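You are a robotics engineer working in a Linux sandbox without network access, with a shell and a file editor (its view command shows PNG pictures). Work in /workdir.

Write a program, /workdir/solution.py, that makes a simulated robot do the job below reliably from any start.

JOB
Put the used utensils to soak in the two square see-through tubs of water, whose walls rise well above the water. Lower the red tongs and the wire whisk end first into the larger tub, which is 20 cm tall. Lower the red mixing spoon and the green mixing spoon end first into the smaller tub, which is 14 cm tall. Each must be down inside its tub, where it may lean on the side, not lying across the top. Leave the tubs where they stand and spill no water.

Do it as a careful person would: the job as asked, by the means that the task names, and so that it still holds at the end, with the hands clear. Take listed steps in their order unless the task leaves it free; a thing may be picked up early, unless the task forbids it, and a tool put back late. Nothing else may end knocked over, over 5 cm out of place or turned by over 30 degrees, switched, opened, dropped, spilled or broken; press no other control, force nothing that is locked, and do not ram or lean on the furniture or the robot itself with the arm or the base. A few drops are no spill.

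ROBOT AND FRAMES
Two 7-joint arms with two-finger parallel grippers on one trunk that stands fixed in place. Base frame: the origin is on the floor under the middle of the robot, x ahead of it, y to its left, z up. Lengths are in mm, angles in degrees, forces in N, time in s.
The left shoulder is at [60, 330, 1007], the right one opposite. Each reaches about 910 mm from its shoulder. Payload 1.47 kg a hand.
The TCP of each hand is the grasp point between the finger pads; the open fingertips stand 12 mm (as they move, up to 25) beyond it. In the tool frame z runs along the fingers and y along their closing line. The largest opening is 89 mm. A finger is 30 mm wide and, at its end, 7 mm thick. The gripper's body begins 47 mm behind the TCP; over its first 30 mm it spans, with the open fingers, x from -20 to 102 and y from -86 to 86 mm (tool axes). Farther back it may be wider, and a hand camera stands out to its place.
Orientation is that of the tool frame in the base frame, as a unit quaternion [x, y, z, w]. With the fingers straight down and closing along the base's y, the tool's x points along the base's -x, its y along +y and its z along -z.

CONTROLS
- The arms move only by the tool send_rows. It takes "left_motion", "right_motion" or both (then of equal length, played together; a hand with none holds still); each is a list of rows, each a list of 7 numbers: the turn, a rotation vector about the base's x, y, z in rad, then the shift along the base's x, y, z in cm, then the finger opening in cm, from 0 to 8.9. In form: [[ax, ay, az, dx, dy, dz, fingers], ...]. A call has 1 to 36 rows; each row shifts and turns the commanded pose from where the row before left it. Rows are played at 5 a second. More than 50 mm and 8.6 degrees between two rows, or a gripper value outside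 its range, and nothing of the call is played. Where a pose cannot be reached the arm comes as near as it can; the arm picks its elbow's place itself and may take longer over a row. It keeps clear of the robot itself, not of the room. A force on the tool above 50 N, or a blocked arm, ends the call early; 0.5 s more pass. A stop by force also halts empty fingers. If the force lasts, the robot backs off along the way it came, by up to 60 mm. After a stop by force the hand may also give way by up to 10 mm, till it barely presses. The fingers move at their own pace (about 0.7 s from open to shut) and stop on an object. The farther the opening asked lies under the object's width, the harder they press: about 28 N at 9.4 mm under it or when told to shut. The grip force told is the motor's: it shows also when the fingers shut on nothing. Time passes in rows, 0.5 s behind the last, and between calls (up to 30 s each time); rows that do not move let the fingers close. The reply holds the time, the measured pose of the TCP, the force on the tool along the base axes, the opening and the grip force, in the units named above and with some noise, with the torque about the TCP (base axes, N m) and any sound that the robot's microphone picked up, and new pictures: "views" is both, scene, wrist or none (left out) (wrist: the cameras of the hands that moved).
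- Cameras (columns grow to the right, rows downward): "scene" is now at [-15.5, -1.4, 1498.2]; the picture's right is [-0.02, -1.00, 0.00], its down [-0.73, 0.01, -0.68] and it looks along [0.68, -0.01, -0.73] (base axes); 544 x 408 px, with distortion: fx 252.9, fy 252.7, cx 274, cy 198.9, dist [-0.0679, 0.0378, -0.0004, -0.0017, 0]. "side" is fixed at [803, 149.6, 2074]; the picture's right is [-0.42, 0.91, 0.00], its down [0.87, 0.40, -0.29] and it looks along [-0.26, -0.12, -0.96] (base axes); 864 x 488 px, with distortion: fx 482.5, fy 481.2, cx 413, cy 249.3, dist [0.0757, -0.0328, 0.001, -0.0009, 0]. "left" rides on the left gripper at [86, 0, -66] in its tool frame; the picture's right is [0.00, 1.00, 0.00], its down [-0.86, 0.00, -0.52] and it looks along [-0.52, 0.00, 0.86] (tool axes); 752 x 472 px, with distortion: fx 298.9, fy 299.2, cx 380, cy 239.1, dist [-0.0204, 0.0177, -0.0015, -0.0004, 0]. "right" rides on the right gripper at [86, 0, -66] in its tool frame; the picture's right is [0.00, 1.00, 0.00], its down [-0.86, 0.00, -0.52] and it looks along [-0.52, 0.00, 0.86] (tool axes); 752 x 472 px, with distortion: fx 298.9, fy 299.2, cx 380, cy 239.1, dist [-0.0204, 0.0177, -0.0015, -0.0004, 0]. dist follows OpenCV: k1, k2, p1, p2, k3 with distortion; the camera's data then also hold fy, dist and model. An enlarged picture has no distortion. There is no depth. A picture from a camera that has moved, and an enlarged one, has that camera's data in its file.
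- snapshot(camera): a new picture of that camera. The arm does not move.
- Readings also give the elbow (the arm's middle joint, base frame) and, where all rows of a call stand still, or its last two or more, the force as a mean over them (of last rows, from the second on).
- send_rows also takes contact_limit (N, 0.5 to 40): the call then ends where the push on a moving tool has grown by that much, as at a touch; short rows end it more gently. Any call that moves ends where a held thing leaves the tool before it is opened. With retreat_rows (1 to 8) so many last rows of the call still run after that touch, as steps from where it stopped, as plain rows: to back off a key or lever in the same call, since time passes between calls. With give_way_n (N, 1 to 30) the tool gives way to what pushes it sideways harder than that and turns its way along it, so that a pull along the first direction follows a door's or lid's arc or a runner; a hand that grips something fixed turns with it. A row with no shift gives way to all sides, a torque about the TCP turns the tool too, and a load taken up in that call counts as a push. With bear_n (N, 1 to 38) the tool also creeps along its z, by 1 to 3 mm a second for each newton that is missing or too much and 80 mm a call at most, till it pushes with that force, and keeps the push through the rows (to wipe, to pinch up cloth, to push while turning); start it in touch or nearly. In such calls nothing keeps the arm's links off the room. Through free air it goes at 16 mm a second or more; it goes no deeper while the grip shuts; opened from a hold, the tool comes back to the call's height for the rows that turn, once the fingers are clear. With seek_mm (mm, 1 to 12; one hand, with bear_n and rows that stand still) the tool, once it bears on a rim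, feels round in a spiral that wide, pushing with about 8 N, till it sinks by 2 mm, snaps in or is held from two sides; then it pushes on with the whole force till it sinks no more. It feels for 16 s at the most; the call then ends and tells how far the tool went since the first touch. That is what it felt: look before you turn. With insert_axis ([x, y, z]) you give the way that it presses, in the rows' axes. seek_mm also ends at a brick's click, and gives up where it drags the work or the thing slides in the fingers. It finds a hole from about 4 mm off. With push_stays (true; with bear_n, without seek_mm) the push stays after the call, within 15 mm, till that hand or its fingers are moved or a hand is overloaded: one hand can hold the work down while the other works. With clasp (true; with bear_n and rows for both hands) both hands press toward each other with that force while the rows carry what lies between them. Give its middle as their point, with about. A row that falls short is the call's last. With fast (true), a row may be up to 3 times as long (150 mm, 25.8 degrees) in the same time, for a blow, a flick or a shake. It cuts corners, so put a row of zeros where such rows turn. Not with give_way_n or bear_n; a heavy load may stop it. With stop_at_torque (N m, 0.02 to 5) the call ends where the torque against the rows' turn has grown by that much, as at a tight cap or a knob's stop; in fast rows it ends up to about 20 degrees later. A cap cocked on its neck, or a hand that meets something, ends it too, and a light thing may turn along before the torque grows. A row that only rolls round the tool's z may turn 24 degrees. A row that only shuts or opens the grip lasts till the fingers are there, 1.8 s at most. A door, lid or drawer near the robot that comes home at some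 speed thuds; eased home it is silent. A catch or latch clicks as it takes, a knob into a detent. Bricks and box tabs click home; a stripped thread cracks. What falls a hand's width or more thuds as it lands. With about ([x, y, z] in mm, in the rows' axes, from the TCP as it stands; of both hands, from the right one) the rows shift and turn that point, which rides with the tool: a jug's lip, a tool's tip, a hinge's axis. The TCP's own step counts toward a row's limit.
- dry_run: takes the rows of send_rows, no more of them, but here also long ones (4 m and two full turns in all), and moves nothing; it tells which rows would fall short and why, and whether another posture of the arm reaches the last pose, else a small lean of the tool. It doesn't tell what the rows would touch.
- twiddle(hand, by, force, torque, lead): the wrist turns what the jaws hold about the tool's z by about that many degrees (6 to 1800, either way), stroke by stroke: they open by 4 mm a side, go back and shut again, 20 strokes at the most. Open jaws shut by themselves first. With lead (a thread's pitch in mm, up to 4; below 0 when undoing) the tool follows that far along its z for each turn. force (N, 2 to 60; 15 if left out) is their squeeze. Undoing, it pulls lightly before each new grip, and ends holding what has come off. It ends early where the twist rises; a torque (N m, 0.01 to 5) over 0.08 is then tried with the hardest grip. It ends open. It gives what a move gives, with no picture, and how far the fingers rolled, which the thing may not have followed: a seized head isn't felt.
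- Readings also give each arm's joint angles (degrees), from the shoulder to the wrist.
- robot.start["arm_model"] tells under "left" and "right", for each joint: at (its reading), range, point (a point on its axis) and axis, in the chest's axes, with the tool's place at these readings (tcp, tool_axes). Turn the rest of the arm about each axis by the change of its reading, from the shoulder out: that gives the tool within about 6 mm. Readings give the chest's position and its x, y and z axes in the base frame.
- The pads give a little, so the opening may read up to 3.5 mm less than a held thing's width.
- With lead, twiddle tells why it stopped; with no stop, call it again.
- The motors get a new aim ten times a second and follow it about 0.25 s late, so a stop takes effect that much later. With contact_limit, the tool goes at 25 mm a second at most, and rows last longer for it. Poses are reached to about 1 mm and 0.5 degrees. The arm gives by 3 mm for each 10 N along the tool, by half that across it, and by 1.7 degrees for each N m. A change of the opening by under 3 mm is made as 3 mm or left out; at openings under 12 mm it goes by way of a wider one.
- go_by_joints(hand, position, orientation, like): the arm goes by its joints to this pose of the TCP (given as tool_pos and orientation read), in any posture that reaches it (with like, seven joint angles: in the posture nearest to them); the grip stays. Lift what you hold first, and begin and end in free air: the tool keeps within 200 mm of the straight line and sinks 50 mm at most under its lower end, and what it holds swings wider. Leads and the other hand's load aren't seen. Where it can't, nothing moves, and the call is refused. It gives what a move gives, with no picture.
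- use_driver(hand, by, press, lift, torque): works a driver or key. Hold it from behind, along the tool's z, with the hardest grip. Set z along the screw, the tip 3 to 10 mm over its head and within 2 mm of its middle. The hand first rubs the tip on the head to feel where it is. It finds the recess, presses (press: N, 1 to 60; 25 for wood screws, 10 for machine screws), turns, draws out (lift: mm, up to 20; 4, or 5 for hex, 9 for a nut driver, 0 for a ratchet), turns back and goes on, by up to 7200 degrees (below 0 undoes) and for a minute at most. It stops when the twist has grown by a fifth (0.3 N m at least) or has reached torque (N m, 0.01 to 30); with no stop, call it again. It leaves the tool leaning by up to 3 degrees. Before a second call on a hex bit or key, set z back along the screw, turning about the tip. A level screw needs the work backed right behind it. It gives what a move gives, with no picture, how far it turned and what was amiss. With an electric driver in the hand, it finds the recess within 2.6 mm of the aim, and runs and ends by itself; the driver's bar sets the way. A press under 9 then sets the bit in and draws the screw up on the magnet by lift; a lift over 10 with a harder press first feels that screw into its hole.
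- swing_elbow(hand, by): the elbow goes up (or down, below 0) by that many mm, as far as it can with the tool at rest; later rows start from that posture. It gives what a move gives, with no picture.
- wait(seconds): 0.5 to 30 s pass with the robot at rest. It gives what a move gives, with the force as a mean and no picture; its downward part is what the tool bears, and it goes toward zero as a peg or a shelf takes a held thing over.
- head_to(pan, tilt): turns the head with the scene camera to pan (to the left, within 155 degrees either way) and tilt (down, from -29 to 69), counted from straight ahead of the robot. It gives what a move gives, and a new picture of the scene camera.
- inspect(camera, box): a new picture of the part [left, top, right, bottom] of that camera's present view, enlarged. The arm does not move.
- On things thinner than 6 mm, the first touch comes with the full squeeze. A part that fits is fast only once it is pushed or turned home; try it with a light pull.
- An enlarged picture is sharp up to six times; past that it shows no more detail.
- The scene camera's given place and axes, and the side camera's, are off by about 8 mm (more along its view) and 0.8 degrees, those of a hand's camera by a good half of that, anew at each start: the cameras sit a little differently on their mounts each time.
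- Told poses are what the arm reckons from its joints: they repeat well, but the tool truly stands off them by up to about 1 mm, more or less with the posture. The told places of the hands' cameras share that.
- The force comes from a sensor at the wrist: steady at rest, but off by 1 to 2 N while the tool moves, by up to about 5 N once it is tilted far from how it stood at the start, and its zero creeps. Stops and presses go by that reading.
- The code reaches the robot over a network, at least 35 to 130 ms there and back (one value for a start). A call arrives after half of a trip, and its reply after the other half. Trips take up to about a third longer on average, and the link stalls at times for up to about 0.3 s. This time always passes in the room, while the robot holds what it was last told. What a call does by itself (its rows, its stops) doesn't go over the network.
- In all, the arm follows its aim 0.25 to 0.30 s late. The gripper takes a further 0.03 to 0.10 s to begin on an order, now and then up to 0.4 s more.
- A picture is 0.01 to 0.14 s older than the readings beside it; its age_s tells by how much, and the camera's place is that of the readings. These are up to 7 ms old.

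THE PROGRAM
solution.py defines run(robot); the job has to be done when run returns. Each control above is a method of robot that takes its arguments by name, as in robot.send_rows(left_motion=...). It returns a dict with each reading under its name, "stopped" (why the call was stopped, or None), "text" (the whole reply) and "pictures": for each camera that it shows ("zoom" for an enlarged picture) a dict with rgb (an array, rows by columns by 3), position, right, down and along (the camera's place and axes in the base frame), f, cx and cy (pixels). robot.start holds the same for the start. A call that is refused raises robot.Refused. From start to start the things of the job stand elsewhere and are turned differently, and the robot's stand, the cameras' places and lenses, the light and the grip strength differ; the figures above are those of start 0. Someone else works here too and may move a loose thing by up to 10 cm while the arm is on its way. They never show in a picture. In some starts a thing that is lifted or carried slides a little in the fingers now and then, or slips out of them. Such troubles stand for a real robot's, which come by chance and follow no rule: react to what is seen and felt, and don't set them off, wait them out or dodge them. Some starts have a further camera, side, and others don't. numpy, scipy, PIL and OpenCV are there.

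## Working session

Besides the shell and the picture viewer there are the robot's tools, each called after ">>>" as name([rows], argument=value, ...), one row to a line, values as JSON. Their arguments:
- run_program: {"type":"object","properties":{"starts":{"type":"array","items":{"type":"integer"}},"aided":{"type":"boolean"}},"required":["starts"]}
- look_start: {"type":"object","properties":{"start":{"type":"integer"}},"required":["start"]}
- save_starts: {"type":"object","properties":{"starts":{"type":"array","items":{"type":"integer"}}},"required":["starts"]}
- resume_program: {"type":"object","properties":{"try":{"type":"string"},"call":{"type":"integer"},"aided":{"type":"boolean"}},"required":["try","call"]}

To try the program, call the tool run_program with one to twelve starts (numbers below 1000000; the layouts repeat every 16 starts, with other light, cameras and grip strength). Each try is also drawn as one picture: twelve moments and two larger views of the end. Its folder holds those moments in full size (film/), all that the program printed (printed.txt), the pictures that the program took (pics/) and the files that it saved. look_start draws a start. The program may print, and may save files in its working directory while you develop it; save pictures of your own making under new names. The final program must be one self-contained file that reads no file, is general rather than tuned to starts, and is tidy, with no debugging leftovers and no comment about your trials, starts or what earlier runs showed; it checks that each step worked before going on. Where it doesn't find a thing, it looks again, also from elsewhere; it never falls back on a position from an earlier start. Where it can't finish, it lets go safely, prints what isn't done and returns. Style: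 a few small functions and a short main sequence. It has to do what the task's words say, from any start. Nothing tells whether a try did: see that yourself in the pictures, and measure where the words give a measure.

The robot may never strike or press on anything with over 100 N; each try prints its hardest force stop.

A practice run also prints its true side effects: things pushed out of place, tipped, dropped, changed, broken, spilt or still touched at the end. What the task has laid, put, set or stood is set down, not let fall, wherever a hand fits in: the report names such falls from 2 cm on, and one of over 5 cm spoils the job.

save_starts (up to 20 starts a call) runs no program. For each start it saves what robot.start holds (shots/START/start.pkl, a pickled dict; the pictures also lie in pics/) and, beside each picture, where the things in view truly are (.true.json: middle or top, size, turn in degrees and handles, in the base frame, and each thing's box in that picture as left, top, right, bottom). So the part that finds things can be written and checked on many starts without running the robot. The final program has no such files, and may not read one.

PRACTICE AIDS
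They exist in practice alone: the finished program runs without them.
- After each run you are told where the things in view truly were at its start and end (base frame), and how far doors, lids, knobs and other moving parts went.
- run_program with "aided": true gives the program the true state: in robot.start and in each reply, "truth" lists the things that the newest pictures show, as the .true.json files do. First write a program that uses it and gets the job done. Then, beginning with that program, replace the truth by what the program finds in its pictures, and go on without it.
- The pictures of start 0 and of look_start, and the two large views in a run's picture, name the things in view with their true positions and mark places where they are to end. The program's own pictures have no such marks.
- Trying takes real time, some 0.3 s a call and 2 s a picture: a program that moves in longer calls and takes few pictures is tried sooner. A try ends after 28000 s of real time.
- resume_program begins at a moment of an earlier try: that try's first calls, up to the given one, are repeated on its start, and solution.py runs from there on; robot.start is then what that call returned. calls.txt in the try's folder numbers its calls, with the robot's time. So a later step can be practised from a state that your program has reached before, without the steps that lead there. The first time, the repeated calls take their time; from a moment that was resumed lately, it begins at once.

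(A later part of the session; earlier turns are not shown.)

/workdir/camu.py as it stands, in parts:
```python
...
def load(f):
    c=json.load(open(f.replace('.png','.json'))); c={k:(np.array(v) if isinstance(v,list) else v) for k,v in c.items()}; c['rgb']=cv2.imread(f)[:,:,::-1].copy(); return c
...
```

```bash
cd /workdir && cat src/c_arm.py src/d_plan.py
```

```text
# ---------------------------------------------------------------- the robot's shape

JOINT_LOW = np.radians([-110, -65, -75, 34, -160, -50, -166])
JOINT_HIGH = np.radians([110, 95, 75, 150, 160, 142, 166])
CAMERA = shift(86, 0, -66) @ turn("y", -31.2) @ turn("z", 90)
OPEN, GRIP_OPENING = 89, 52
FINGER_BALLS = 12


def fingertip(opening):
    """How far the fingertips stand beyond the TCP; they swing forward as they close."""
    return np.sqrt(55 ** 2 - (opening / 2 - 9) ** 2) - 30


def hand_balls(opening):
    """Balls that cover the hand in its tool frame, those of the fingers first."""
    tip, half = fingertip(opening), opening / 2
    fingers = [(x, side * (half + r - 2), tip - back, r)
               for side in (-1, 1) for x in (-9, 9) for back, r in ((6, 6), (22, 8), (42, 10))]
    knuckles = [(0, side * y, z, 20) for side in (-1, 1)
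                for y, z in ((half + 18, tip - 64), (38 + 0.33 * opening, -72), (48, -92))]
    body = [(0, y, z, r) for y in (-18, 18) for z, r in ((-70, 24), (-95, 38), (-130, 42))]
    camera = [(86, y, -66, 22) for y in (-12, 12)] + [(70, 0, -95, 16), (52, 0, -120, 16)]
    return np.array(fingers + knuckles + body + camera + [(0, 0, -175, 52), (0, 0, -225, 55)], float)


def placed(frame, balls):
    """Balls given in a frame, in the frame's parent."""
    centres = carry(frame, balls[..., :3])
    return np.concatenate([centres, np.broadcast_to(balls[..., 3:], centres.shape[:-1] + (1,))], -1)


class Kinematics:
    """Forward and inverse kinematics of one arm, for many postures at once."""

    def __init__(self, start, side):
        model = start["arm_model"][side]
        chest = pose(start["chest position"], np.transpose(start["chest axes"]))
        self.zero = np.radians(model["at"])
        self.axes = unit(np.array(model["axis"]) @ chest[:3, :3].T)
        self.points = carry(chest, np.array(model["point"]))
        self.tool = chest @ pose(model["tcp"], Rotation.from_matrix(np.transpose(model["tool_axes"])).as_matrix())
        self.shoulder = self.points[0]

    def forward(self, joints):
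        """Tool poses, and a point on each joint's axis and its direction."""
        frame, points, axes = np.tile(np.eye(4), (len(joints), 1, 1)), [], []
        for point, axis, angle in zip(self.points, self.axes, (joints - self.zero).T):
            points.append(frame[:, :3, :3] @ point + frame[:, :3, 3])
            axes.append(frame[:, :3, :3] @ axis)
            swing = Rotation.from_rotvec(angle[:, None] * axis).as_matrix()
            frame = frame @ pose(point - swing @ point, swing)
        return frame @ self.tool, np.stack(points, 1), np.stack(axes, 1)

    def inverse(self, goals, near=None):
        """Joint angles for tool poses, and whether they reach them. From near, they change least."""
        if near is None:
            away = goals[:, :3, 3] - 150 * goals[:, :3, 2] - self.shoulder
            joints = np.tile(np.radians([0, 5, 0, 80, 0, 70, 0]), (len(goals), 1))
            joints[:, 0] = np.arctan2(away[:, 1], away[:, 0]) * self.axes[0, 2]
        else:
            joints = np.broadcast_to(near, (len(goals), 7)).copy()
        middle, half = (JOINT_HIGH + JOINT_LOW) / 2, (JOINT_HIGH - JOINT_LOW) / 2
        for left in range(45 if near is None else 14, -1, -1):
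            tool, points, axes = self.forward(joints)
            twist = Rotation.from_matrix(goals[:, :3, :3] @ tool[:, :3, :3].swapaxes(1, 2)).as_rotvec()
            miss = np.c_[(goals - tool)[:, :3, 3] / 300, twist][..., None]
            jacobian = np.dstack([np.cross(axes, tool[:, None, :3, 3] - points) / 300, axes]).swapaxes(1, 2)
            ease = -0.25 * ((joints - middle) / half) ** 9 - 0.05 * joints * np.eye(7)[2]
            ease = ease[..., None] * (near is None and left > 6)
            square = jacobian @ jacobian.swapaxes(1, 2) + 1e-3 * np.eye(6)
            step = (jacobian.swapaxes(1, 2) @ np.linalg.solve(square, miss - jacobian @ ease) + ease)[..., 0]
            joints = joints + step / (np.abs(step).max(1, keepdims=True) / 0.4).clip(1)
            if near is None and left > 25:
                joints[:, 6] = (joints[:, 6] + np.pi) % (2 * np.pi) - np.pi
                joints[:, :6] = joints[:, :6].clip(JOINT_LOW[:6], JOINT_HIGH[:6])
            else:
                joints = joints.clip(JOINT_LOW, JOINT_HIGH)
        return joints, np.linalg.norm(miss[..., 0], axis=1) < 0.004

    def links(self, joints):
        """Tool poses, and balls that cover the upper arm, the forearm and the wrist."""
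        tool, points, axes = self.forward(joints)
        shoulder, elbow, wrist = points[:, 1], points[:, 3], points[:, 4]
        heel = wrist + axes[:, 4] * ((elbow - wrist) * axes[:, 4]).sum(1, keepdims=True)
        centres = [(shoulder + elbow) / 2, elbow] + [heel + (wrist - heel) * part for part in np.linspace(0, 1, 6)]
        radii = np.broadcast_to([[90], [100], [90], [80], [65], [62], [65], [72]], (len(joints), 8, 1))
        return tool, np.dstack([np.stack(centres, 1), radii])


def strain(joints):
    """A cost that grows as joints near their ends."""
    return (((2 * joints - JOINT_HIGH - JOINT_LOW) / (JOINT_HIGH - JOINT_LOW)) ** 12).sum(-1)


# ---------------------------------------------------------------- the room

class World:
    """What is known of the table and the things on it."""

    def __init__(self, table):
        self.table = table
        self.poses = {}
        self.clutter = np.empty((0, 4))
        self.robot = chain((-20, 0, 750, 80), (-20, 0, 1560, 90), step=60)

    def room(self, balls, but=None):
        """The free room around each ball, with one utensil left out; the table does not count."""
        others = np.vstack([self.robot, self.clutter] + [
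            placed(frame, balls_of(name) + (0, 0, 0, 5)) for name, frame in self.poses.items()
            if name in UTENSILS and name != but])
        reach, nearest = cKDTree(others[:, :3]).query(balls[..., :3], k=2)
        room = (reach - others[nearest, 3]).min(-1)
        for name in TUBS.keys() & self.poses.keys():
            tub, local = TUBS[name], carry(np.linalg.inv(self.poses[name]), balls[..., :3])
            wall = square_distance(local[..., :2], np.interp(local[..., 2], (0, tub.height), (tub.foot, tub.rim)) - 2)
            room = np.minimum(room, np.hypot(wall, (local[..., 2] - tub.height).clip(0)) - 2)
        return room - balls[..., 3]

    def hand_room(self, tools, opening, but=None):
        """The least free room around the hand at each tool pose; the fingers may touch the table."""
        balls = placed(tools, hand_balls(opening))
        height = (balls[..., 2] - balls[..., 3] - self.table)[..., FINGER_BALLS:]
        return np.minimum(self.room(balls, but).min(-1), height.min(-1))

    def link_room(self, links):
        height = links[:, 1:, 2] - links[:, 1:, 3] - self.table
        return np.minimum(self.room(links).min(-1), height.min(-1))


# ---------------------------------------------------------------- planning

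HOVER = 130
RANDOM = np.random.default_rng(0)


def cramped(room, wish, least):
    """A cost for having less room than wished for; endless under the least that will do."""
    return np.where(room < least, np.inf, ((wish - room).clip(0) / (wish - least)) ** 2)


def grasps(name):
    """Tool poses in the utensil's frame that pinch its handle just over the table, and their costs."""
    flat = "spoon" in name
    along, tilt, flip, roll = grid(np.arange(25, 110, 12) + 16 * (name == "tongs"), np.arange(-40, 51, 5), (0, 180),
                                   {"whisk": np.arange(-30, 31, 10), "tongs": (-12, -6, 0, 6, 12)}.get(name, (-5, 0, 5)))
    handle = chain(*UTENSILS[name].strokes[-1 if name == "tongs" else 0])
    height = np.interp(along, handle[:, 0], handle[:, 2])
    tools = shift(along, 0, height) @ turn("x", roll) @ turn("y", 180 - tilt) @ turn("z", flip)
    corners = np.stack(grid((-15, 15), (-22, 22), (fingertip(20),)), 1)
    back = (carry(tools, corners)[..., 2].min(1) - 1) / tools[:, 2, 2]
    cost = (tilt / (30 if flat else 50)) ** 2 + (roll / (6 if flat else 12 if name == "tongs" else 25)) ** 2
    return tools @ shift(z=-back), cost + 0.3 * (flip > 0)


def column(arm, world, tools, rise):
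    """Joint angles a rise above the tool poses, and the cost of going straight down from there."""
    low, reached = arm.inverse(tools)
    high, reached_high = arm.inverse(shift(z=rise) @ tools, low)
    room = np.minimum(*(world.link_room(arm.links(joints)[1]) for joints in (low, high)))
    cost = np.maximum(strain(low), strain(high)) + cramped(room, 40, 10)
    return high, np.where(reached & reached_high, cost, np.inf)


def pick_costs(arm, world, name, tools):
    """Joint angles over the grasping tool poses, and the costs of picking there."""
    room = np.min([world.hand_room(shift(z=rise) @ tools, GRIP_OPENING, name) for rise in (0, 40, 85, HOVER)], 0)
    joints, cost = np.zeros((len(tools), 7)), cramped(room, 25, 7)
    free = np.isfinite(cost)
    if free.any():
        joints[free], reach_cost = column(arm, world, tools[free], HOVER)
        cost[free] += reach_cost
    return joints, cost


def stands(world, name, tub_name, first):
    """Poses of a utensil standing on the tub's floor and nearly leaning on its rim, and their costs.

    The first utensil in a tub is kept to one side, to leave room for the second.
    """
    tub, balls = TUBS[tub_name], balls_of(name)
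    x, y, side, roll = grid(*[np.linspace(-1, 1, 7) * (tub.foot - 34)] * 2, np.radians(np.arange(0, 360, 45)),
                            np.arange(0, 360, 22.5))
    way = np.c_[np.cos(side), np.sin(side)]
    rim = way * (tub.rim - 26) / np.abs(way).max(1, keepdims=True) ** 0.75
    down = unit(np.c_[x - rim[:, 0], y - rim[:, 1], np.full(len(x), 10 - tub.height)])
    lean = np.degrees(np.arccos(-down[:, 2]))
    run = unit(down[:, :2] + 1e-9)
    across = np.c_[-run[:, 1], run[:, 0], 0 * x]
    frames = pose(np.c_[x, y, 0 * x], np.dstack([down, across, np.cross(down, across)])) @ turn("x", roll)
    frames = frames @ shift(-balls[-1, 0], 0, -balls[-1, 2]) @ shift(z=0)
    frames = frames[(lean > 12) & (lean < 36) & ((run * way).sum(1) < -0.6)]
    local = placed(frames, balls)
    floor = shift(z=4 - (local[..., 2] - local[..., 3]).min(1))
    local, frames = placed(floor, local), world.poses[tub_name] @ floor @ frames
    room = np.min([world.room(placed(shift(z=rise) @ frames, balls), name).min(1) for rise in (0, 50, 100, 150)], 0)
    cost = cramped(room, 14, 4 if first else -6)
    if first:
        spots = np.stack(grid((-1, 0, 1), (-1, 0, 1)), 1) * (tub.foot - 38)
        gaps = np.linalg.norm(local[:, None, :, :2] - spots[:, None], axis=3) - local[:, None, :, 3]
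        cost += cramped(gaps.min(2).max(1), 55, 10)
    return frames[np.isfinite(cost)], cost[np.isfinite(cost)]


def release_costs(arm, world, name, tub_name, tools, costs, tries=250):
    """Joint angles over the releasing tool poses, and the costs with those of hand and arm added."""
    room = np.min([world.hand_room(shift(z=rise) @ tools, GRIP_OPENING, name) for rise in (0, 50)], 0)
    costs = costs + cramped(room, 28, 10) + 0.5 * (1 + tools[:, 2, 2]) ** 4
    tried = np.argsort(costs + RANDOM.uniform(0, 1, len(costs)))[:tries]
    joints, total = np.zeros((len(tools), 7)), np.full(len(tools), np.inf)
    joints[tried], reach_cost = column(arm, world, tools[tried], TUBS[tub_name].height + 30)
    total[tried] = costs[tried] + reach_cost
    return joints, total


def plan_grasp(arm, world, name, tub_name, first):
    """The cheapest grasp that also lets the utensil be stood in its tub: cost, grasp, joint angles."""
    holds, costs = grasps(name)
    joints, pick_cost = pick_costs(arm, world, name, world.poses[name] @ holds)
    costs = costs + pick_cost
    frames, stand_cost = stands(world, name, tub_name, first)
    if not np.isfinite(costs).any() or not len(frames):
        return np.inf, None, None
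    odds = [np.exp(c.min() - c) for c in (costs, stand_cost)]
    hold, stand = (RANDOM.choice(len(p), 6000, p=p / p.sum()) for p in odds)
    ends, total = release_costs(arm, world, name, tub_name, frames[stand] @ holds[hold],
                                costs[hold] + stand_cost[stand], tries=1200)
    total += 0.15 * np.abs(ends - joints[hold]).max(1)
    best = total.argmin()
    DEBUG.update(stand=frames[stand[best]], end=ends[best], n=np.isfinite(total).sum())
    return total[best], holds[hold[best]], joints[hold[best]]
```

```bash
cd /workdir && cat t2.py t3.py data.py lib.py camu.py; cat solution.py | tail -80
```

```text
from data import *
import time,sys
exec(open('src/a_geo.py').read()+open('src/b_vis.py').read())
np.set_printoptions(suppress=True,precision=1,linewidth=200)
L=json.load(open('layouts.json'))
def tpose(l,name):
    k=name.split()[0]; x,y,a=l[k]; M=shift(x,y,860)@turn('z',a)
    if name in TUBS: return M
    if name=='tongs': return M@shift(-126,-15,0)@turn('z',0)
    return M@shift(-UTENSILS[name].length/2)
def err(name,F,l):
    D=np.linalg.inv(tpose(l,name))@F; a=np.degrees(np.arctan2(D[1,0],D[0,0]))
    if name in TUBS: a=(a+45)%90-45; return np.r_[F[:2,3]-tpose(l,name)[:2,3],a]
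    return np.r_[D[:2,3],a]
if __name__=='__main__':
  t0=time.time()
  for s in range(16,32):
    st,P=pics(s); l=L[str(s-16)]; out=f'{s} '
    for name in [*UTENSILS,*TUBS]:
        tag={'tongs':'tongs','whisk':'whisk','large tub':'clear tub200','small tub':'clear tub140'}.get(name,'mixing spoon')
        c=[p for t,c,cam,p,r in P if t==tag]
        if not c: out+=' '*30; continue
        mid=np.array(l[name.split()[0]][:2]); p=min(c,key=lambda p:np.linalg.norm(p['position'][:2]-mid))
        F,sc=locate(name,p,860); e=err(name,F,l); out+='| %s %.2f %5.1f %5.1f %5.1f '%(name[:3],sc,*e)
    print(out)
  print(time.time()-t0)
import json,pickle,time,sys
DEBUG={}
exec(''.join(open(f'src/{n}.py').read() for n in('a_geo','b_vis','c_arm','d_plan')))
np.set_printoptions(suppress=True,precision=0,linewidth=200)
L=json.load(open('layouts.json'))
st=pickle.load(open('shots/0/start.pkl','rb'))
def tpose(l,name):
    k=name.split()[0]; x,y,a=l[k]; M=shift(x,y,860)@turn('z',a)
    if name in TUBS: return M
    if name=='tongs': return M@shift(-147,-13,0)
    return M@shift(-UTENSILS[name].length/2)
def describe(G):
    z=G[:3,2]; c=G[:3,3]+z*20
    return 's%3.0f t%3.0f roll%3.0f %s'%(c[0],np.degrees(np.arcsin(z[0])),np.degrees(np.arctan2(z[1],-z[2])),'back ' if G[0,0]<0 else 'front')
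K={h:Kinematics(st,h) for h in('left','right')}
if __name__=='__main__':
  for s in range(16):
    l=L[str(s)]; w=World(860); w.poses={n:tpose(l,n) for n in [*UTENSILS,*TUBS]}
    for i,name in enumerate(UTENSILS):
        t0=time.time(); h='left' if i<2 else 'right'; tub=list(TUBS)[i//2]
        c,G,q=plan_grasp(K[h],w,name,tub,i%2==0)
        if not np.isfinite(c): print(s,name,'NONE'); w.poses.pop(name); continue
        F=DEBUG['stand']; T=F@G; loc=np.linalg.inv(w.poses[tub])@F
        print(s,name[:5],'%.1f'%c,describe(G),np.degrees(q),'-> lean %.0f pitch %.0f'%(np.degrees(np.arccos(-F[2,0])),np.degrees(np.arcsin(-T[2,2]))),np.degrees(DEBUG['end']),DEBUG['n'],'%.1fs'%(time.time()-t0))
        w.poses[name]=F
import pickle,glob,json,numpy as np
def runlog(s):
    f=glob.glob(f'runs/00[45]_start{s}/log.pkl')[0]; return pickle.load(open(f,'rb'))
def pics(s):
    st,log=runlog(s); out=[]
    for n,t,a,r in log:
        for c,p in r.get('pictures',{}).items(): out.append((t,c,a.get('camera','scene'),p,r))
    return st,out
def make():
    L={}
    for s in range(16,32):
        st,log=runlog(s); th=list(st['truth'])
        for n,t,a,r in log: th+=r.get('truth',[])
        for f in glob.glob(f'shots/{s-16}/pics/*.true.json'): th+=json.load(open(f))['things']
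        d={}
        sp=sorted({(t['centre'][1],t['centre'][0],t['yaw']) for t in th if t['name']=='mixing spoon'})
        d['green']=[sp[0][1],sp[0][0],sp[0][2]]; d['red']=[sp[-1][1],sp[-1][0],sp[-1][2]]
        for t in th:
            n=t['name']
            if n in('clear tub',): n='large' if t['size'][2]==200 else 'small'
            if n=='tub': n='large' if t['size'][0]>140 else 'small'; t=dict(t,centre=t.get('top',t.get('centre'))); 
            if n in('large','small','tongs','whisk'): d.setdefault(n,[*t['centre'][:2],t['yaw']])
        L[s-16]=d; print(s-16,d)
    print([t for t in th if t['name']=='tub'][:1])
    json.dump(L,open('layouts.json','w'))
if __name__=='__main__': make()
import numpy as np, pickle, time
from scipy.spatial.transform import Rotation as Rot
DOWN=np.diag([-1.,1.,-1.])
def rot(axis,deg):
    a=np.array(axis,float); return Rot.from_rotvec(a/np.linalg.norm(a)*np.radians(deg)).as_matrix()
class X:
    def __init__(s,robot):
        s.r=robot; s.last=robot.start; s.log=[]; s.grip={'left':8.9,'right':8.9}
    def pose(s,h): return np.array(s.last[h+'_tool_pos'],float),Rot.from_quat(s.last[h+'_orientation']).as_matrix()
    def call(s,name,tag='',**k):
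        rep=getattr(s.r,name)(**k)
        if 'left_tool_pos' in rep or 'right_tool_pos' in rep: s.last={**s.last,**rep}
        s.log.append((name,tag,{a:b for a,b in k.items() if 'motion' not in a},rep)); return rep
    def rows(s,h,p,R,g=None,step=40,ang=7):
        p0,R0=s.pose(h); p=np.array(p,float)
        if g is not None: s.grip[h]=g/10
        rv=Rot.from_matrix(R@R0.T).as_rotvec(); d=p-p0
        n=int(max(np.ceil(np.linalg.norm(d)/step),np.ceil(np.degrees(np.linalg.norm(rv))/ang),1))
        return [[*map(float,rv/n),*map(float,d/n/10),s.grip[h]]]*n
    def go(s,h,p,R,g=None,step=40,ang=7,tag='',still=0,**k):
        rows=s.rows(h,p,R,g,step,ang)+[[0]*6+[s.grip[h]]]*still
        for i in range(0,len(rows),36):
            rep=s.call('send_rows',tag,**{h+'_motion':rows[i:i+36]},**k)
            if rep['stopped']: break
        p1,R1=s.pose(h)
        print(tag,h,'t',rep['time'],'err',np.round(p1-p,1),round(np.degrees(Rot.from_matrix(R@R1.T).magnitude()),1),'F',rep[h+'_force'],rep[h+'_wrist_torque'],'w',rep[h+'_gripper_width'],rep[h+'_finger_force'],'q',rep[h+'_joint angles'],rep['stopped'])
        return rep
    def save(s,n='log.pkl'):
        pickle.dump((s.r.start,s.log),open(n,'wb'))
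    def q(s,h): return np.radians(s.last[h+'_joint angles'])
    def joints(s,h,p,R,q=None,tag=''):
        k=Kin(s.r.start,h)
        if q is None: q,e=k.solve(p,R,s.q(h))
        t0=s.last['time']; q0=s.q(h)
        try: rep=s.call('go_by_joints',tag,hand=h,position=[float(v) for v in p],orientation=[float(v) for v in Rot.from_matrix(R).as_quat()],like=[float(v) for v in np.degrees(q)])
        except s.r.Refused as ex:
            print('REFUSED',tag,p,np.degrees(q).round(),ex); return None
        p1,R1=s.pose(h)
        print(tag,h,'dt %.1f'%(rep['time']-t0),'maxdq %.0f'%np.degrees(np.abs(q-q0).max()),'err',np.round(p1-p,1),round(np.degrees(Rot.from_matrix(R@R1.T).magnitude()),1),'F',rep[h+'_force'],rep[h+'_wrist_torque'],'want',np.degrees(q).round(),'dq',np.degrees(s.q(h)-q).round(1),rep['stopped'])
        return rep
def campose(c,target,up):
    """tool pose putting the hand camera at c looking at target, picture-down along -up"""
    c=np.array(c,float); a=np.array(target,float)-c; a/=np.linalg.norm(a); d=-np.array(up,float); d-=a*(d@a); d/=np.linalg.norm(d); r=np.cross(d,a)
    Rc=np.array([[0,1,0],[-.856,0,-.517],[-.517,0,.856]]).T
    R=Rot.from_matrix(np.array([r,d,a]).T@Rc.T).as_matrix()
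    return c-R@[86,0,-66],R
class Kin:
    def __init__(s,start,h):
        m=start['arm_model'][h]; C=np.array(start['chest axes']).T; c=np.array(start['chest position'])
        s.at=np.radians(m['at']); s.ax=np.array(m['axis'])@C.T; s.ax/=np.linalg.norm(s.ax,axis=1)[:,None]
        s.pt=np.array(m['point'])@C.T+c; s.lim=np.radians(m['range'])
        s.tcp=C@m['tcp']+c; s.R=Rot.from_matrix(C@np.array(m['tool_axes']).T).as_matrix()
        s.K=np.array([np.cross(np.eye(3),a) for a in s.ax])
    def fk(s,q):
        q=np.atleast_2d(q); n=len(q); R=np.tile(np.eye(3),(n,1,1)); t=np.zeros((n,3)); P=[];A=[]
        for j in range(7):
            P.append(R@s.pt[j]+t); A.append(R@s.ax[j])
            d=(q[:,j]-s.at[j])[:,None,None]
            R=R@(np.eye(3)+np.sin(d)*s.K[j]+(1-np.cos(d))*(s.K[j]@s.K[j])); t=P[-1]-R@s.pt[j]
        return R@s.tcp+t,R@s.R,np.stack(P,1),np.stack(A,1)
    def ik(s,p,R,q,it=60,pull=0.1,rest=None):
        q=np.atleast_2d(q).copy(); lo,hi=s.lim.T; mid=(lo+hi)/2; half=(hi-lo)/2
        for i in range(it):
            pp,RR,P,A=s.fk(q)
            e=np.concatenate([(p-pp)/300,Rot.from_matrix(R@RR.transpose(0,2,1)).as_rotvec()],1)
            J=np.concatenate([np.cross(A,pp[:,None]-P)/300,A],2).transpose(0,2,1)
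            Ji=J.transpose(0,2,1)@np.linalg.inv(J@J.transpose(0,2,1)+1e-3*np.eye(6))
            n=-((q-mid)/half)**9*3
            n[:,2]-=q[:,2]*.5
            n*=pull*(i<it-8)
            dq=(Ji@(e-(J@n[...,None])[...,0])[...,None])[...,0]+n
            q=np.clip(q+dq*np.minimum(1,.4/np.abs(dq).max(1,keepdims=True).clip(1e-9)),lo+.1,hi-.1)
        return q,np.linalg.norm(e,axis=1)
    def solve(s,p,R,near=None):
        seeds=np.radians([[a,0,b,70,c,70,d] for a in(-30,30) for b in(0,) for c in(-60,0,60) for d in(-130,0,130)])
        q,e=s.ik(np.array(p,float),R,seeds)
        cost=e*1000+np.abs(q[:,[2,4]]).sum(1)+(0 if near is None else np.abs(q-near).sum(1)*.3)+2*(q[:,5]<0)
        i=cost.argmin(); return q[i],e[i]
import numpy as np,json,cv2
np.set_printoptions(suppress=True,precision=1,linewidth=200)
def load(f):
    c=json.load(open(f.replace('.png','.json'))); c={k:(np.array(v) if isinstance(v,list) else v) for k,v in c.items()}; c['rgb']=cv2.imread(f)[:,:,::-1].copy(); return c
def KD(c): return np.array([[c['f'],0,c['cx']],[0,c.get('fy',c['f']),c['cy']],[0,0,1.]]),np.array(c.get('dist',np.zeros(5)),float)
def axes(c): return np.array([c['right'],c['down'],c['along']])
def proj(c,P):
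    P=np.asarray(P,float); q=(P-c['position'])@axes(c).T; K,D=KD(c)
    x,y=q[...,0]/q[...,2],q[...,1]/q[...,2]; r=x*x+y*y; s=1+D[0]*r+D[1]*r*r
    return np.stack([(x*s+2*D[2]*x*y+D[3]*(r+2*x*x))*K[0,0]+K[0,2],(y*s+2*D[3]*x*y+D[2]*(r+2*y*y))*K[1,1]+K[1,2]],-1)
def ray(c,uv):
    K,D=KD(c); n=cv2.undistortPoints(np.array(uv,float).reshape(-1,1,2),K,D)[:,0]; return np.c_[n,np.ones(len(n))]@axes(c)
def onz(c,uv,z):
    d=ray(c,uv); return c['position']+d*((z-c['position'][2])/d[:,2])[:,None]
def tri(obs):
    A=np.zeros((3,3));b=np.zeros(3)
    for c,uv in obs:
        d=ray(c,[uv])[0]; d/=np.linalg.norm(d); M=np.eye(3)-np.outer(d,d); A+=M; b+=M@c['position']
    return np.linalg.solve(A,b)
    def joints(s,h,p,R,q=None,tag=''):
        k=Kin(s.r.start,h)
        if q is None: q,e=k.solve(p,R,s.q(h))
        t0=s.last['time']; q0=s.q(h)
        try: rep=s.call('go_by_joints',tag,hand=h,position=[float(v) for v in p],orientation=[float(v) for v in Rot.from_matrix(R).as_quat()],like=[float(v) for v in np.degrees(q)])
        except s.r.Refused as ex:
            print('REFUSED',tag,p,np.degrees(q).round(),ex); return None
        p1,R1=s.pose(h)
        print(tag,h,'dt %.1f'%(rep['time']-t0),'maxdq %.0f'%np.degrees(np.abs(q-q0).max()),'err',np.round(p1-p,1),round(np.degrees(Rot.from_matrix(R@R1.T).magnitude()),1),'F',rep[h+'_force'],rep[h+'_wrist_torque'],'want',np.degrees(q).round(),'dq',np.degrees(s.q(h)-q).round(1),rep['stopped'])
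        return rep
def campose(c,target,up):
    """tool pose putting the hand camera at c looking at target, picture-down along -up"""
    c=np.array(c,float); a=np.array(target,float)-c; a/=np.linalg.norm(a); d=-np.array(up,float); d-=a*(d@a); d/=np.linalg.norm(d); r=np.cross(d,a)
    Rc=np.array([[0,1,0],[-.856,0,-.517],[-.517,0,.856]]).T
    R=Rot.from_matrix(np.array([r,d,a]).T@Rc.T).as_matrix()
    return c-R@[86,0,-66],R
class Kin:
    def __init__(s,start,h):
        m=start['arm_model'][h]; C=np.array(start['chest axes']).T; c=np.array(start['chest position'])
        s.at=np.radians(m['at']); s.ax=np.array(m['axis'])@C.T; s.ax/=np.linalg.norm(s.ax,axis=1)[:,None]
        s.pt=np.array(m['point'])@C.T+c; s.lim=np.radians(m['range'])
        s.tcp=C@m['tcp']+c; s.R=Rot.from_matrix(C@np.array(m['tool_axes']).T).as_matrix()
        s.K=np.array([np.cross(np.eye(3),a) for a in s.ax])
    def fk(s,q):
        q=np.atleast_2d(q); n=len(q); R=np.tile(np.eye(3),(n,1,1)); t=np.zeros((n,3)); P=[];A=[]
        for j in range(7):
            P.append(R@s.pt[j]+t); A.append(R@s.ax[j])
            d=(q[:,j]-s.at[j])[:,None,None]
            R=R@(np.eye(3)+np.sin(d)*s.K[j]+(1-np.cos(d))*(s.K[j]@s.K[j])); t=P[-1]-R@s.pt[j]
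        return R@s.tcp+t,R@s.R,np.stack(P,1),np.stack(A,1)
    def ik(s,p,R,q,it=60,pull=0.1,rest=None):
        q=np.atleast_2d(q).copy(); lo,hi=s.lim.T; mid=(lo+hi)/2; half=(hi-lo)/2
        for i in range(it):
            pp,RR,P,A=s.fk(q)
            e=np.concatenate([(p-pp)/300,Rot.from_matrix(R@RR.transpose(0,2,1)).as_rotvec()],1)
            J=np.concatenate([np.cross(A,pp[:,None]-P)/300,A],2).transpose(0,2,1)
            Ji=J.transpose(0,2,1)@np.linalg.inv(J@J.transpose(0,2,1)+1e-3*np.eye(6))
            n=-((q-mid)/half)**9*3
            n[:,2]-=q[:,2]*.5
            n*=pull*(i<it-8)
            dq=(Ji@(e-(J@n[...,None])[...,0])[...,None])[...,0]+n
            q=np.clip(q+dq*np.minimum(1,.4/np.abs(dq).max(1,keepdims=True).clip(1e-9)),lo+.1,hi-.1)
        return q,np.linalg.norm(e,axis=1)
    def solve(s,p,R,near=None):
        seeds=np.radians([[a,0,b,70,c,70,d] for a in(-30,30) for b in(0,) for c in(-60,0,60) for d in(-130,0,130)])
        q,e=s.ik(np.array(p,float),R,seeds)
        cost=e*1000+np.abs(q[:,[2,4]]).sum(1)+(0 if near is None else np.abs(q-near).sum(1)*.3)+2*(q[:,5]<0)
        i=cost.argmin(); return q[i],e[i]
def run(robot):
    x=X(robot); seen={}
    UP=rot([0,0,1],180)@DOWN
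    def note(rep):
        for t in rep.get('truth',[]):
            if t['name'] in('tongs','whisk','mixing spoon','clear tub'): seen[(t['name'],t['size'][2],round(t['centre'][0]/5),round(t['centre'][1]/5))]=t
    note(robot.start)
    def look(h,c,tag,zooms=(),up=None):
        c=np.array(c,float)
        if up is None: up=[c[0]-60,c[1]-(330 if h=='left' else -330),0]
        p,R=campose(c,c-[0,0,100],up)
        if x.joints(h,p,R,tag=tag):
            note(x.call('snapshot',tag,camera=h))
            for z in zooms: note(x.call('inspect',tag,camera=h,box=z))
    x.joints('left',[300,620,1300],rot([0,0,1],50)@UP)
    x.joints('right',[300,-620,1300],rot([0,0,1],-50)@UP)
    note(x.call('head_to','scene',pan=0,tilt=45))
    for b in ([60,100,230,260],[190,100,360,260],[310,100,480,260]): note(x.call('inspect','scene',camera='scene',box=b))
    look('left',[520,450,1400],'survey',[[190,70,570,310]],[1,0,0])
    look('left',[520,60,1400],'survey',[[190,70,570,310]],[1,0,0])
    x.joints('left',[300,620,1300],rot([0,0,1],50)@UP)
    look('right',[520,-300,1400],'survey',[[190,70,570,310]],[1,0,0])
    x.joints('right',[300,-620,1300],rot([0,0,1],-50)@UP)
    things=list(seen.values())
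    for h in('left','right'):
        for t in things:
            if (h=='left')==(t['name'] in('tongs','whisk') or t['size'][2]==200):
                c=np.array(t['centre']); d=c[:2]-[60,330 if h=='left' else -330]; d/=np.linalg.norm(d)
                if t['name']=='clear tub': look(h,[*(c[:2]-d*10),1330],t['name']+str(int(t['size'][2])))
                else: look(h,[*(c[:2]-d*70),1250],t['name'])
        x.joints(h,[300,620 if h=='left' else -620,1300],rot([0,0,1],50 if h=='left' else -50)@UP)
    x.save()
```

View /workdir/start0/pics/000_scene.png

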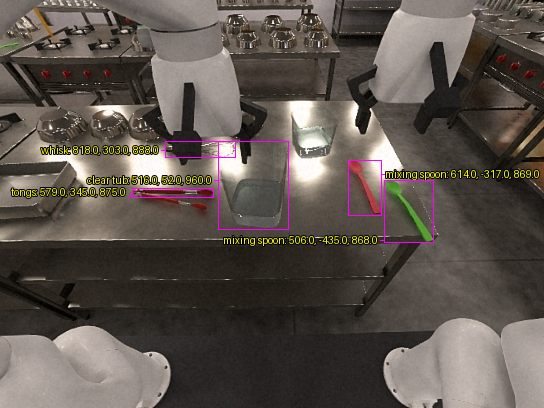

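View /workdir/start0/pics/000_side.png

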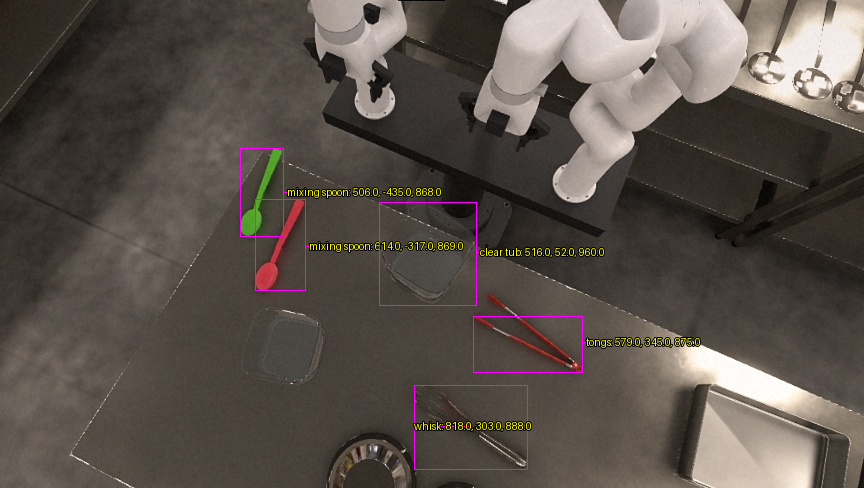

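```bash
cd /workdir && cat layouts.json | python3 -c "
import json,sys
L=json.load(sys.stdin)
for k,v in L.items(): print(k,{n:[round(a) for a in p] for n,p in v.items()})
"; ls my; ls runs/004_start16 runs/004_start16/pics | head -50; python3 t3.py
```

```text
0 {'green': [506, -435, 12], 'red': [614, -317, 6], 'tongs': [579, 345, -99], 'whisk': [818, 303, -97], 'large': [516, 52, -9], 'small': [836, -152, -167]}
1 {'green': [599, -388, -23], 'red': [671, -236, -2], 'tongs': [581, 178, 109], 'whisk': [599, 552, -120], 'small': [535, -98, -21], 'large': [780, 71, -127]}
2 {'green': [538, -318, -12], 'red': [564, -190, 174], 'tongs': [590, 319, -174], 'whisk': [654, 539, -172], 'large': [429, 148, 179], 'small': [651, 42, -24]}
3 {'green': [635, -425, -150], 'red': [610, -290, 0], 'tongs': [811, 196, 1], 'whisk': [666, 436, -74], 'small': [863, -199, 61], 'large': [538, 62, 79]}
4 {'green': [707, -387, 29], 'red': [466, -191, -111], 'tongs': [610, 260, 13], 'whisk': [693, 517, 13], 'large': [546, 90, -104], 'small': [678, -121, 103]}
5 {'green': [728, -321, 92], 'red': [508, -246, 0], 'tongs': [671, 261, 177], 'whisk': [607, 464, -81], 'large': [654, 131, 179], 'small': [582, -102, 110]}
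6 {'green': [578, -434, 168], 'red': [560, -290, 0], 'tongs': [493, 119, 80], 'whisk': [806, 364, 88], 'large': [650, 56, -79], 'small': [802, -230, -158]}
7 {'green': [782, -385, 13], 'red': [561, -275, 1], 'tongs': [662, 232, -176], 'whisk': [715, 404, 20], 'large': [496, 91, 3], 'small': [611, -100, 179]}
8 {'green': [664, -320, -163], 'red': [668, -215, -4], 'tongs': [663, 343, -6], 'whisk': [687, 481, -161], 'large': [636, 149, 94], 'small': [633, -49, -80]}
9 {'green': [592, -453, 18], 'red': [736, -248, 91], 'tongs': [595, 225, 0], 'whisk': [712, 333, -10], 'large': [596, 83, 163], 'small': [565, -156, -98]}
10 {'green': [533, -474, -3], 'red': [512, -344, 174], 'tongs': [652, 233, 3], 'whisk': [653, 533, 36], 'large': [478, 78, -82], 'small': [577, -198, 69]}
11 {'green': [455, -361, 160], 'red': [514, -221, -3], 'tongs': [652, 264, 5], 'whisk': [592, 477, 84], 'large': [511, 106, 14], 'small': [580, -100, -90]}
12 {'green': [690, -386, 24], 'red': [589, -253, -171], 'tongs': [645, 274, 0], 'whisk': [645, 400, -156], 'large': [761, 107, -9], 'small': [848, -124, 22]}
13 {'green': [762, -303, 177], 'red': [532, -80, 85], 'tongs': [587, 309, -172], 'whisk': [550, 645, -98], 'large': [704, 151, -88], 'small': [668, -40, -85]}
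14 {'green': [674, -262, 177], 'red': [560, -190, 0], 'tongs': [535, 355, 5], 'whisk': [555, 607, -68], 'small': [601, -33, 90], 'large': [607, 177, 150]}
15 {'green': [639, -388, 28], 'red': [624, -244, 0], 'tongs': [624, 263, 12], 'whisk': [549, 592, 150], 'large': [630, 100, -90], 'small': [804, -89, 76]}
a.png
sc0.png
sc1.png
sc2.png
sc3.png
runs/004_start16:
calls.txt
film
film.png
log.pkl
pics
printed.txt
solution.py

runs/004_start16/pics:
000_left.json
000_left.png
000_right.json
000_right.png
000_scene.json
000_scene.png
000_side.json
000_side.png
004_scene.json
004_scene.png
005_zoom.json
005_zoom.png
006_zoom.json
006_zoom.png
007_zoom.json
007_zoom.png
009_left.json
009_left.png
010_zoom.json
010_zoom.png
012_left.json
012_left.png
013_zoom.json
013_zoom.png
017_right.json
017_right.png
018_zoom.json
018_zoom.png
022_left.json
022_left.png
024_left.json
024_left.png
027_left.json
027_left.png
031_right.json
031_right.png
033_right.json
033_right.png
0 tongs 0.6 s 42 t 25 roll  0 back  [-23.  23.  -1.  79.  21.  92.  56.] -> lean 18 pitch 41 [ 37.   4.   4.  71. -36.  71.  39.] 84 1.6s
0 whisk 2.0 s 36 t 10 roll 30 back  [-10.  44.  -2.  55.  24.  58.  60.] -> lean 24 pitch 34 [ 42.   7.  10.  67. -59. 102.  82.] 101 1.5s
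0 red s 1.3 s 61 t 15 roll  0 front [  1. -10.  -0. 124.   2.  51.  -7.] -> lean 14 pitch 1 [-11.  29.   5.  73.  92.  64.  78.] 137 1.2s
0 green 1.2 s 49 t -5 roll  0 back  [-27. -14.   9. 122.  -0.  76. 150.] -> lean 14 pitch 5 [ 25.  42. -15.  62.  -3.  -8.   3.] 31 1.1s
1 tongs NONE
1 whisk 1.1 s 25 t  5 roll 20 back  [-37.  44.   1.  47.  20.  85.  22.] -> lean 25 pitch 15 [ 9. 30.  7. 55. 24. 22. -5.] 25 1.4s
1 red s 1.6 s 61 t-10 roll  0 back  [ -21.   31.   44.   74.  -17.   93. -157.] -> lean 24 pitch 14 [   2.   22.   -1.   73.   70.  121. -106.] 163 1.0s
1 green 1.1 s 25 t  5 roll  0 back  [   4.  -11.   -5.  121.   -3.   65. -157.] -> lean 31 pitch 16 [ 15.  -4.  -5. 105.  79.  50. -62.] 310 1.1s
2 tongs 1.0 s 42 t  5 roll  0 back  [-1. 44.  0. 44.  0. 97.  5.] -> lean 16 pitch 11 [ 40. -12.  13. 102. -77.  90.  76.] 30 1.7s
2 whisk 3.7 s 26 t-15 roll-20 back  [-11.  47.  -1.  45. -19.  71.  -3.] -> lean 14 pitch -14 [  56.    8.    5.   94. -101.  113.   82.] 3 1.5s
2 red s 0.3 s 25 t  5 roll  0 back  [11. 39.  0. 53.  1. 93. 17.] -> lean 21 pitch 26 [ 29.  18.   2.  77. -33.  25.  36.] 318 1.2s
2 green 1.0 s 25 t  0 roll  0 front [  5. -19.   0. 128.   0.  71.  17.] -> lean 14 pitch 13 [22. 25.  1. 67. 76. 65. 88.] 90 1.1s
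3 tongs 1.5 s101 t 30 roll -6 back  [ -17.   30.   37.   85.  -29.   42. -149.] -> lean 14 pitch 43 [ 15.  20.  -3.  52.  49. 103. -72.] 128 1.6s
3 whisk 0.8 s 26 t 20 roll  0 back  [-29.  33.  -1.  64.  20.  88.  75.] -> lean 27 pitch 47 [ 26.   6.   3.  65. -18.  69.  25.] 195 1.4s
3 red s 1.2 s 37 t  5 roll  0 front [  5.  -8.   0. 118.  -0.  64.   5.] -> lean 18 pitch -2 [-11.  31.   7.  67.  97.  48.  93.] 147 1.2s
3 green 1.1 s 37 t  0 roll  0 back  [ -4.  43.   0.  46.  -0.  90. -34.] -> lean 30 pitch 11 [   3.   35.    4.   59.   76.   47. -113.] 37 1.0s
4 tongs NONE
4 whisk 0.7 s 25 t  5 roll  0 front [-17.   8.  -0. 101.   0.  67.  -5.] -> lean 25 pitch 28 [  29.   -4.    0.   87.  -48.   52. -113.] 326 1.4s
4 red s 0.4 s 61 t  5 roll  0 back  [ 27.   3.   0. 104.  -3.  76. -41.] -> lean 18 pitch 21 [  7.  24.  -0.  68.  68.  66. -76.] 350 1.1s
4 green 0.4 s 73 t  5 roll  0 back  [  1.  22. -13.  81.   9.  74. 138.] -> lean 18 pitch 23 [ 24.   7.   4.  93. -69.  55.  86.] 534 1.1s
5 tongs 3.7 s 41 t-15 roll 12 back  [ 1. 40.  0. 56. 13. 70. -3.] -> lean 14 pitch -17 [ -5.  17.  -3.  85. 112.  79. -92.] 16 1.3s
5 whisk 0.7 s 38 t  5 roll  0 back  [-26.  23.  -1.  78.   5.  80.  71.] -> lean 21 pitch 24 [ 25.  16.   3.  68. -44.  43.  40.] 152 1.5s
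5 red s 1.1 s 25 t -5 roll  0 front [ 13. -20.  -0. 128.   1.  77.  13.] -> lean 30 pitch 25 [ 37.  15.   0.  76. -65.  80. -93.] 485 1.3s
5 green 1.6 s 73 t  5 roll -5 back  [-5. 41. -2. 52.  7. 83. 81.] -> lean 16 pitch 19 [ 42.  12.   6.  85. -69. 106. 111.] 627 1.1s
6 tongs 0.8 s 42 t 25 roll  0 back  [ 46.  24.   0.  77. -20.  94. -52.] -> lean 18 pitch 30 [ 29.  -2.   5.  88.  -8.  34. -10.] 212 1.5s
6 whisk 1.4 s 49 t 10 roll-20 back  [  7.  43.   3.  52. -15.  67. -77.] -> lean 12 pitch 14 [ 39.   7. -19.  91.  -5.   7.  20.] 53 1.3s
6 red s 0.9 s 37 t -5 roll  0 front [  5.  -9.  -0. 117.   0.  77.   5.] -> lean 21 pitch 15 [   5.   34.    4.   59.  -66.   28. -104.] 198 1.2s
6 green 0.5 s 61 t  5 roll  0 back  [-11.  31.  -0.  65.   0.  89.   1.] -> lean 31 pitch 36 [  9.  35.  -2.  52.  29.  45. -36.] 547 1.1s
7 tongs 3.1 s 40 t-10 roll  6 back  [ 5. 44.  0. 47.  4. 78.  9.] -> lean 20 pitch -11 [ 27. -25. -19. 124. 108.  46. -96.] 2 1.7s
7 whisk 1.0 s 24 t 25 roll 10 back  [  -5.   -3.    8.  118.  -24.   47. -145.] -> lean 12 pitch 31 [ 34. -13. -10.  91.  39.  59. -62.] 243 1.4s
7 red s 0.8 s 25 t  0 roll  0 front [  8. -15.   0. 124.   0.  71.   7.] -> lean 15 pitch 14 [ 1. 28.  4. 61. 74. 99. 83.] 253 1.2s
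7 green 0.7 s 25 t  0 roll  0 back  [ 12.  35. -31.  65.  17.  85. 151.] -> lean 18 pitch 17 [ 15. -10.  13. 109. -73.  45.  93.] 598 1.1s
8 tongs 1.4 s 42 t 10 roll  6 front [ -0.  -5.   1. 117.  -6.  58.  -3.] -> lean 12 pitch 8 [-16.  29.   5.  53.  79.  90. 110.] 54 1.6s
8 whisk 4.8 s 26 t-25 roll-10 back  [-11.  43.  -0.  55. -14.  59.  11.] -> lean 12 pitch -35 [  44.   10.    4.  102. -125.   99.  102.] 4 1.5s
8 red s 0.9 s 24 t 10 roll  0 front [ 15.  -0.   1. 111.  -4.  59.  21.] -> lean 14 pitch 24 [ 26.  12.  -3.  82.  54.  38. 118.] 528 1.2s
8 green 0.5 s 26 t-10 roll  0 back  [  2.  44.   0.  48.   2.  78. -15.] -> lean 32 pitch 22 [ 26.   8.   1.  90. -64.  35.  73.] 329 1.2s
9 tongs 1.3 s 42 t 10 roll  6 back  [  25.  -13.   -5.  124.  -11.   62. -155.] -> lean 14 pitch 24 [ 26.   3.  -5.  84.  51.  44. -61.] 346 1.6s
9 whisk 1.1 s 25 t 25 roll  0 front [  2.  -7.  -6. 125.   9.  38. -20.] -> lean 14 pitch 15 [ -7.  17.   1.  62.  75.  92. 111.] 304 1.5s
9 red s 0.9 s 37 t  5 roll -5 back  [-2. 42. -2. 49.  7. 84. 85.] -> lean 32 pitch 37 [ 14. -10.   6. 105. -42.  48.  61.] 644 1.3s
9 green 0.7 s 72 t 20 roll  0 back  [-18.  -9.  -3. 123.  16.  51. 132.] -> lean 14 pitch 30 [ 26.  -6.   6. 105. -56.  47.  61.] 413 1.2s
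10 tongs NONE
10 whisk 0.7 s 38 t 20 roll  0 back  [ -21.   -5.    9.  120.  -10.   47. -151.] -> lean 18 pitch 38 [ 25.   5. -10.  65.  56. 104. -76.] 351 1.5s
10 red s 0.8 s 24 t 15 roll  0 back  [ -3.  34.   0.  60.   1. 101.   3.] -> lean 33 pitch 45 [ 26.  11.   2.  74. -39.  71.  44.] 516 1.1s
10 green 1.2 s 25 t -5 roll  0 front [-20. -12.   0. 120.  -1.  76. -16.] -> lean 16 pitch 6 [ 31.  -9.   0. 112. -87.  75. -67.] 463 1.1s
11 tongs NONE
11 whisk 0.3 s 25 t  5 roll  0 back  [ -2.   8.   1. 100.  -5.  72. -95.] -> lean 22 pitch 25 [ 25.  -6.  -7.  90.  48.  48. -47.] 308 1.4s
11 red s 0.9 s 25 t -5 roll  0 front [ 17. -17.  -0. 125.   2.  77.  20.] -> lean 28 pitch 23 [14.  7. -1. 89. 66. 58. 99.] 558 1.1s
11 green 0.6 s 37 t  5 roll  0 back  [ -8.   6.  -0. 100.   1.  78.  12.] -> lean 31 pitch 33 [ 44.  19.   2.  65. -57. 117. 114.] 643 1.1s
12 tongs 2.1 s 40 t 25 roll 12 back  [  15.  -15.    0.  132.  -24.   44. -153.] -> lean 14 pitch 22 [ 19.   7.  -4.  79.  52.  43. -72.] 20 1.6s
12 whisk 1.1 s 37 t -5 roll 10 back  [-13.  45.   1.  45.   8.  83.  11.] -> lean 16 pitch 11 [ 26.  31. -20.  60.   0.  12.  13.] 13 1.5s
12 red s 0.5 s 61 t -5 roll  0 back  [ 8. 21.  0. 83.  0. 71. -1.] -> lean 14 pitch 8 [ 29.  53. -38.  47.   6.   5.  30.] 218 1.2s
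12 green 0.5 s 25 t  5 roll  0 back  [ -1.   9. -11.  99.   5.  68. 142.] -> lean 32 pitch 26 [ 22.  39.  -3.  44. -52.  61.  89.] 414 1.2s
13 tongs 1.0 s 41 t  0 roll  0 back  [-1. 33. -0. 63.  0. 84.  7.] -> lean 12 pitch 9 [ 19.  16.   4.  73. -79.  53.  91.] 28 1.8s
13 whisk 0.7 s 25 t  0 roll 10 back  [-43.  36.  -0.  60.   8.  78.  37.] -> lean 18 pitch 17 [ 10.  21.  -2.  59.  64.  60. -71.] 68 1.6s
13 red s 0.4 s 49 t 10 roll  0 back  [ 17.   0.  -2. 110.  10.  67. 107.] -> lean 18 pitch 26 [ 25.  11.   1.  86. -52.  35.  69.] 584 1.1s
13 green 3.0 s 74 t-20 roll -5 back  [ 1. 46. -0. 48.  4. 66.  4.] -> lean 31 pitch 11 [ 69.  21. -44. 104.  16. -17.   3.] 24 1.1s
14 tongs 2.2 s 41 t  0 roll -6 back  [-50. -28.  38. 129.  23.  76. 163.] -> lean 14 pitch 11 [ 35.  24.   4.  59. -83. 117.  96.] 20 1.6s
14 whisk 0.3 s 26 t 10 roll  0 back  [-44.  28.  -1.  70.  10.  86.  66.] -> lean 19 pitch 27 [ 26.  10.   4.  69. -51.  62.  51.] 146 1.5s
14 red s 0.7 s 25 t -5 roll  0 front [ 19.  -7.  -0. 116.   2.  76.  18.] -> lean 32 pitch 27 [14. 23.  1. 64. 63. 93. 92.] 569 1.2s
14 green 0.7 s 61 t -5 roll  0 back  [ 6. 46.  0. 44. -1. 86.  9.] -> lean 24 pitch 19 [ 18.  15.  -2.  84.  74.  60. -89.] 117 1.2s
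15 tongs 1.2 s 42 t 25 roll  0 back  [  18.  -17.   -1.  134.  -18.   43. -140.] -> lean 17 pitch 24 [  4.   8.  -4.  75.  57.  59. -47.] 345 1.5s
15 whisk 0.8 s 37 t  0 roll  0 back  [-20.  30.   1.  67.  -0.  82. -49.] -> lean 20 pitch 20 [  8.  24.  -4.  52.  73.  99. -79.] 139 1.5s
15 red s 1.2 s 61 t 15 roll  0 front [ 10.  -7.   1. 121.  -3.  52.  13.] -> lean 15 pitch 14 [17. 13.  7. 90. 77. 11. 83.] 218 1.2s
15 green 1.2 s 25 t  5 roll  0 back  [ -9.   1.  -5. 109.   4.  67. 137.] -> lean 31 pitch 4 [ 51.  37. -48.  82.  39. -13.  21.] 92 1.1s
```

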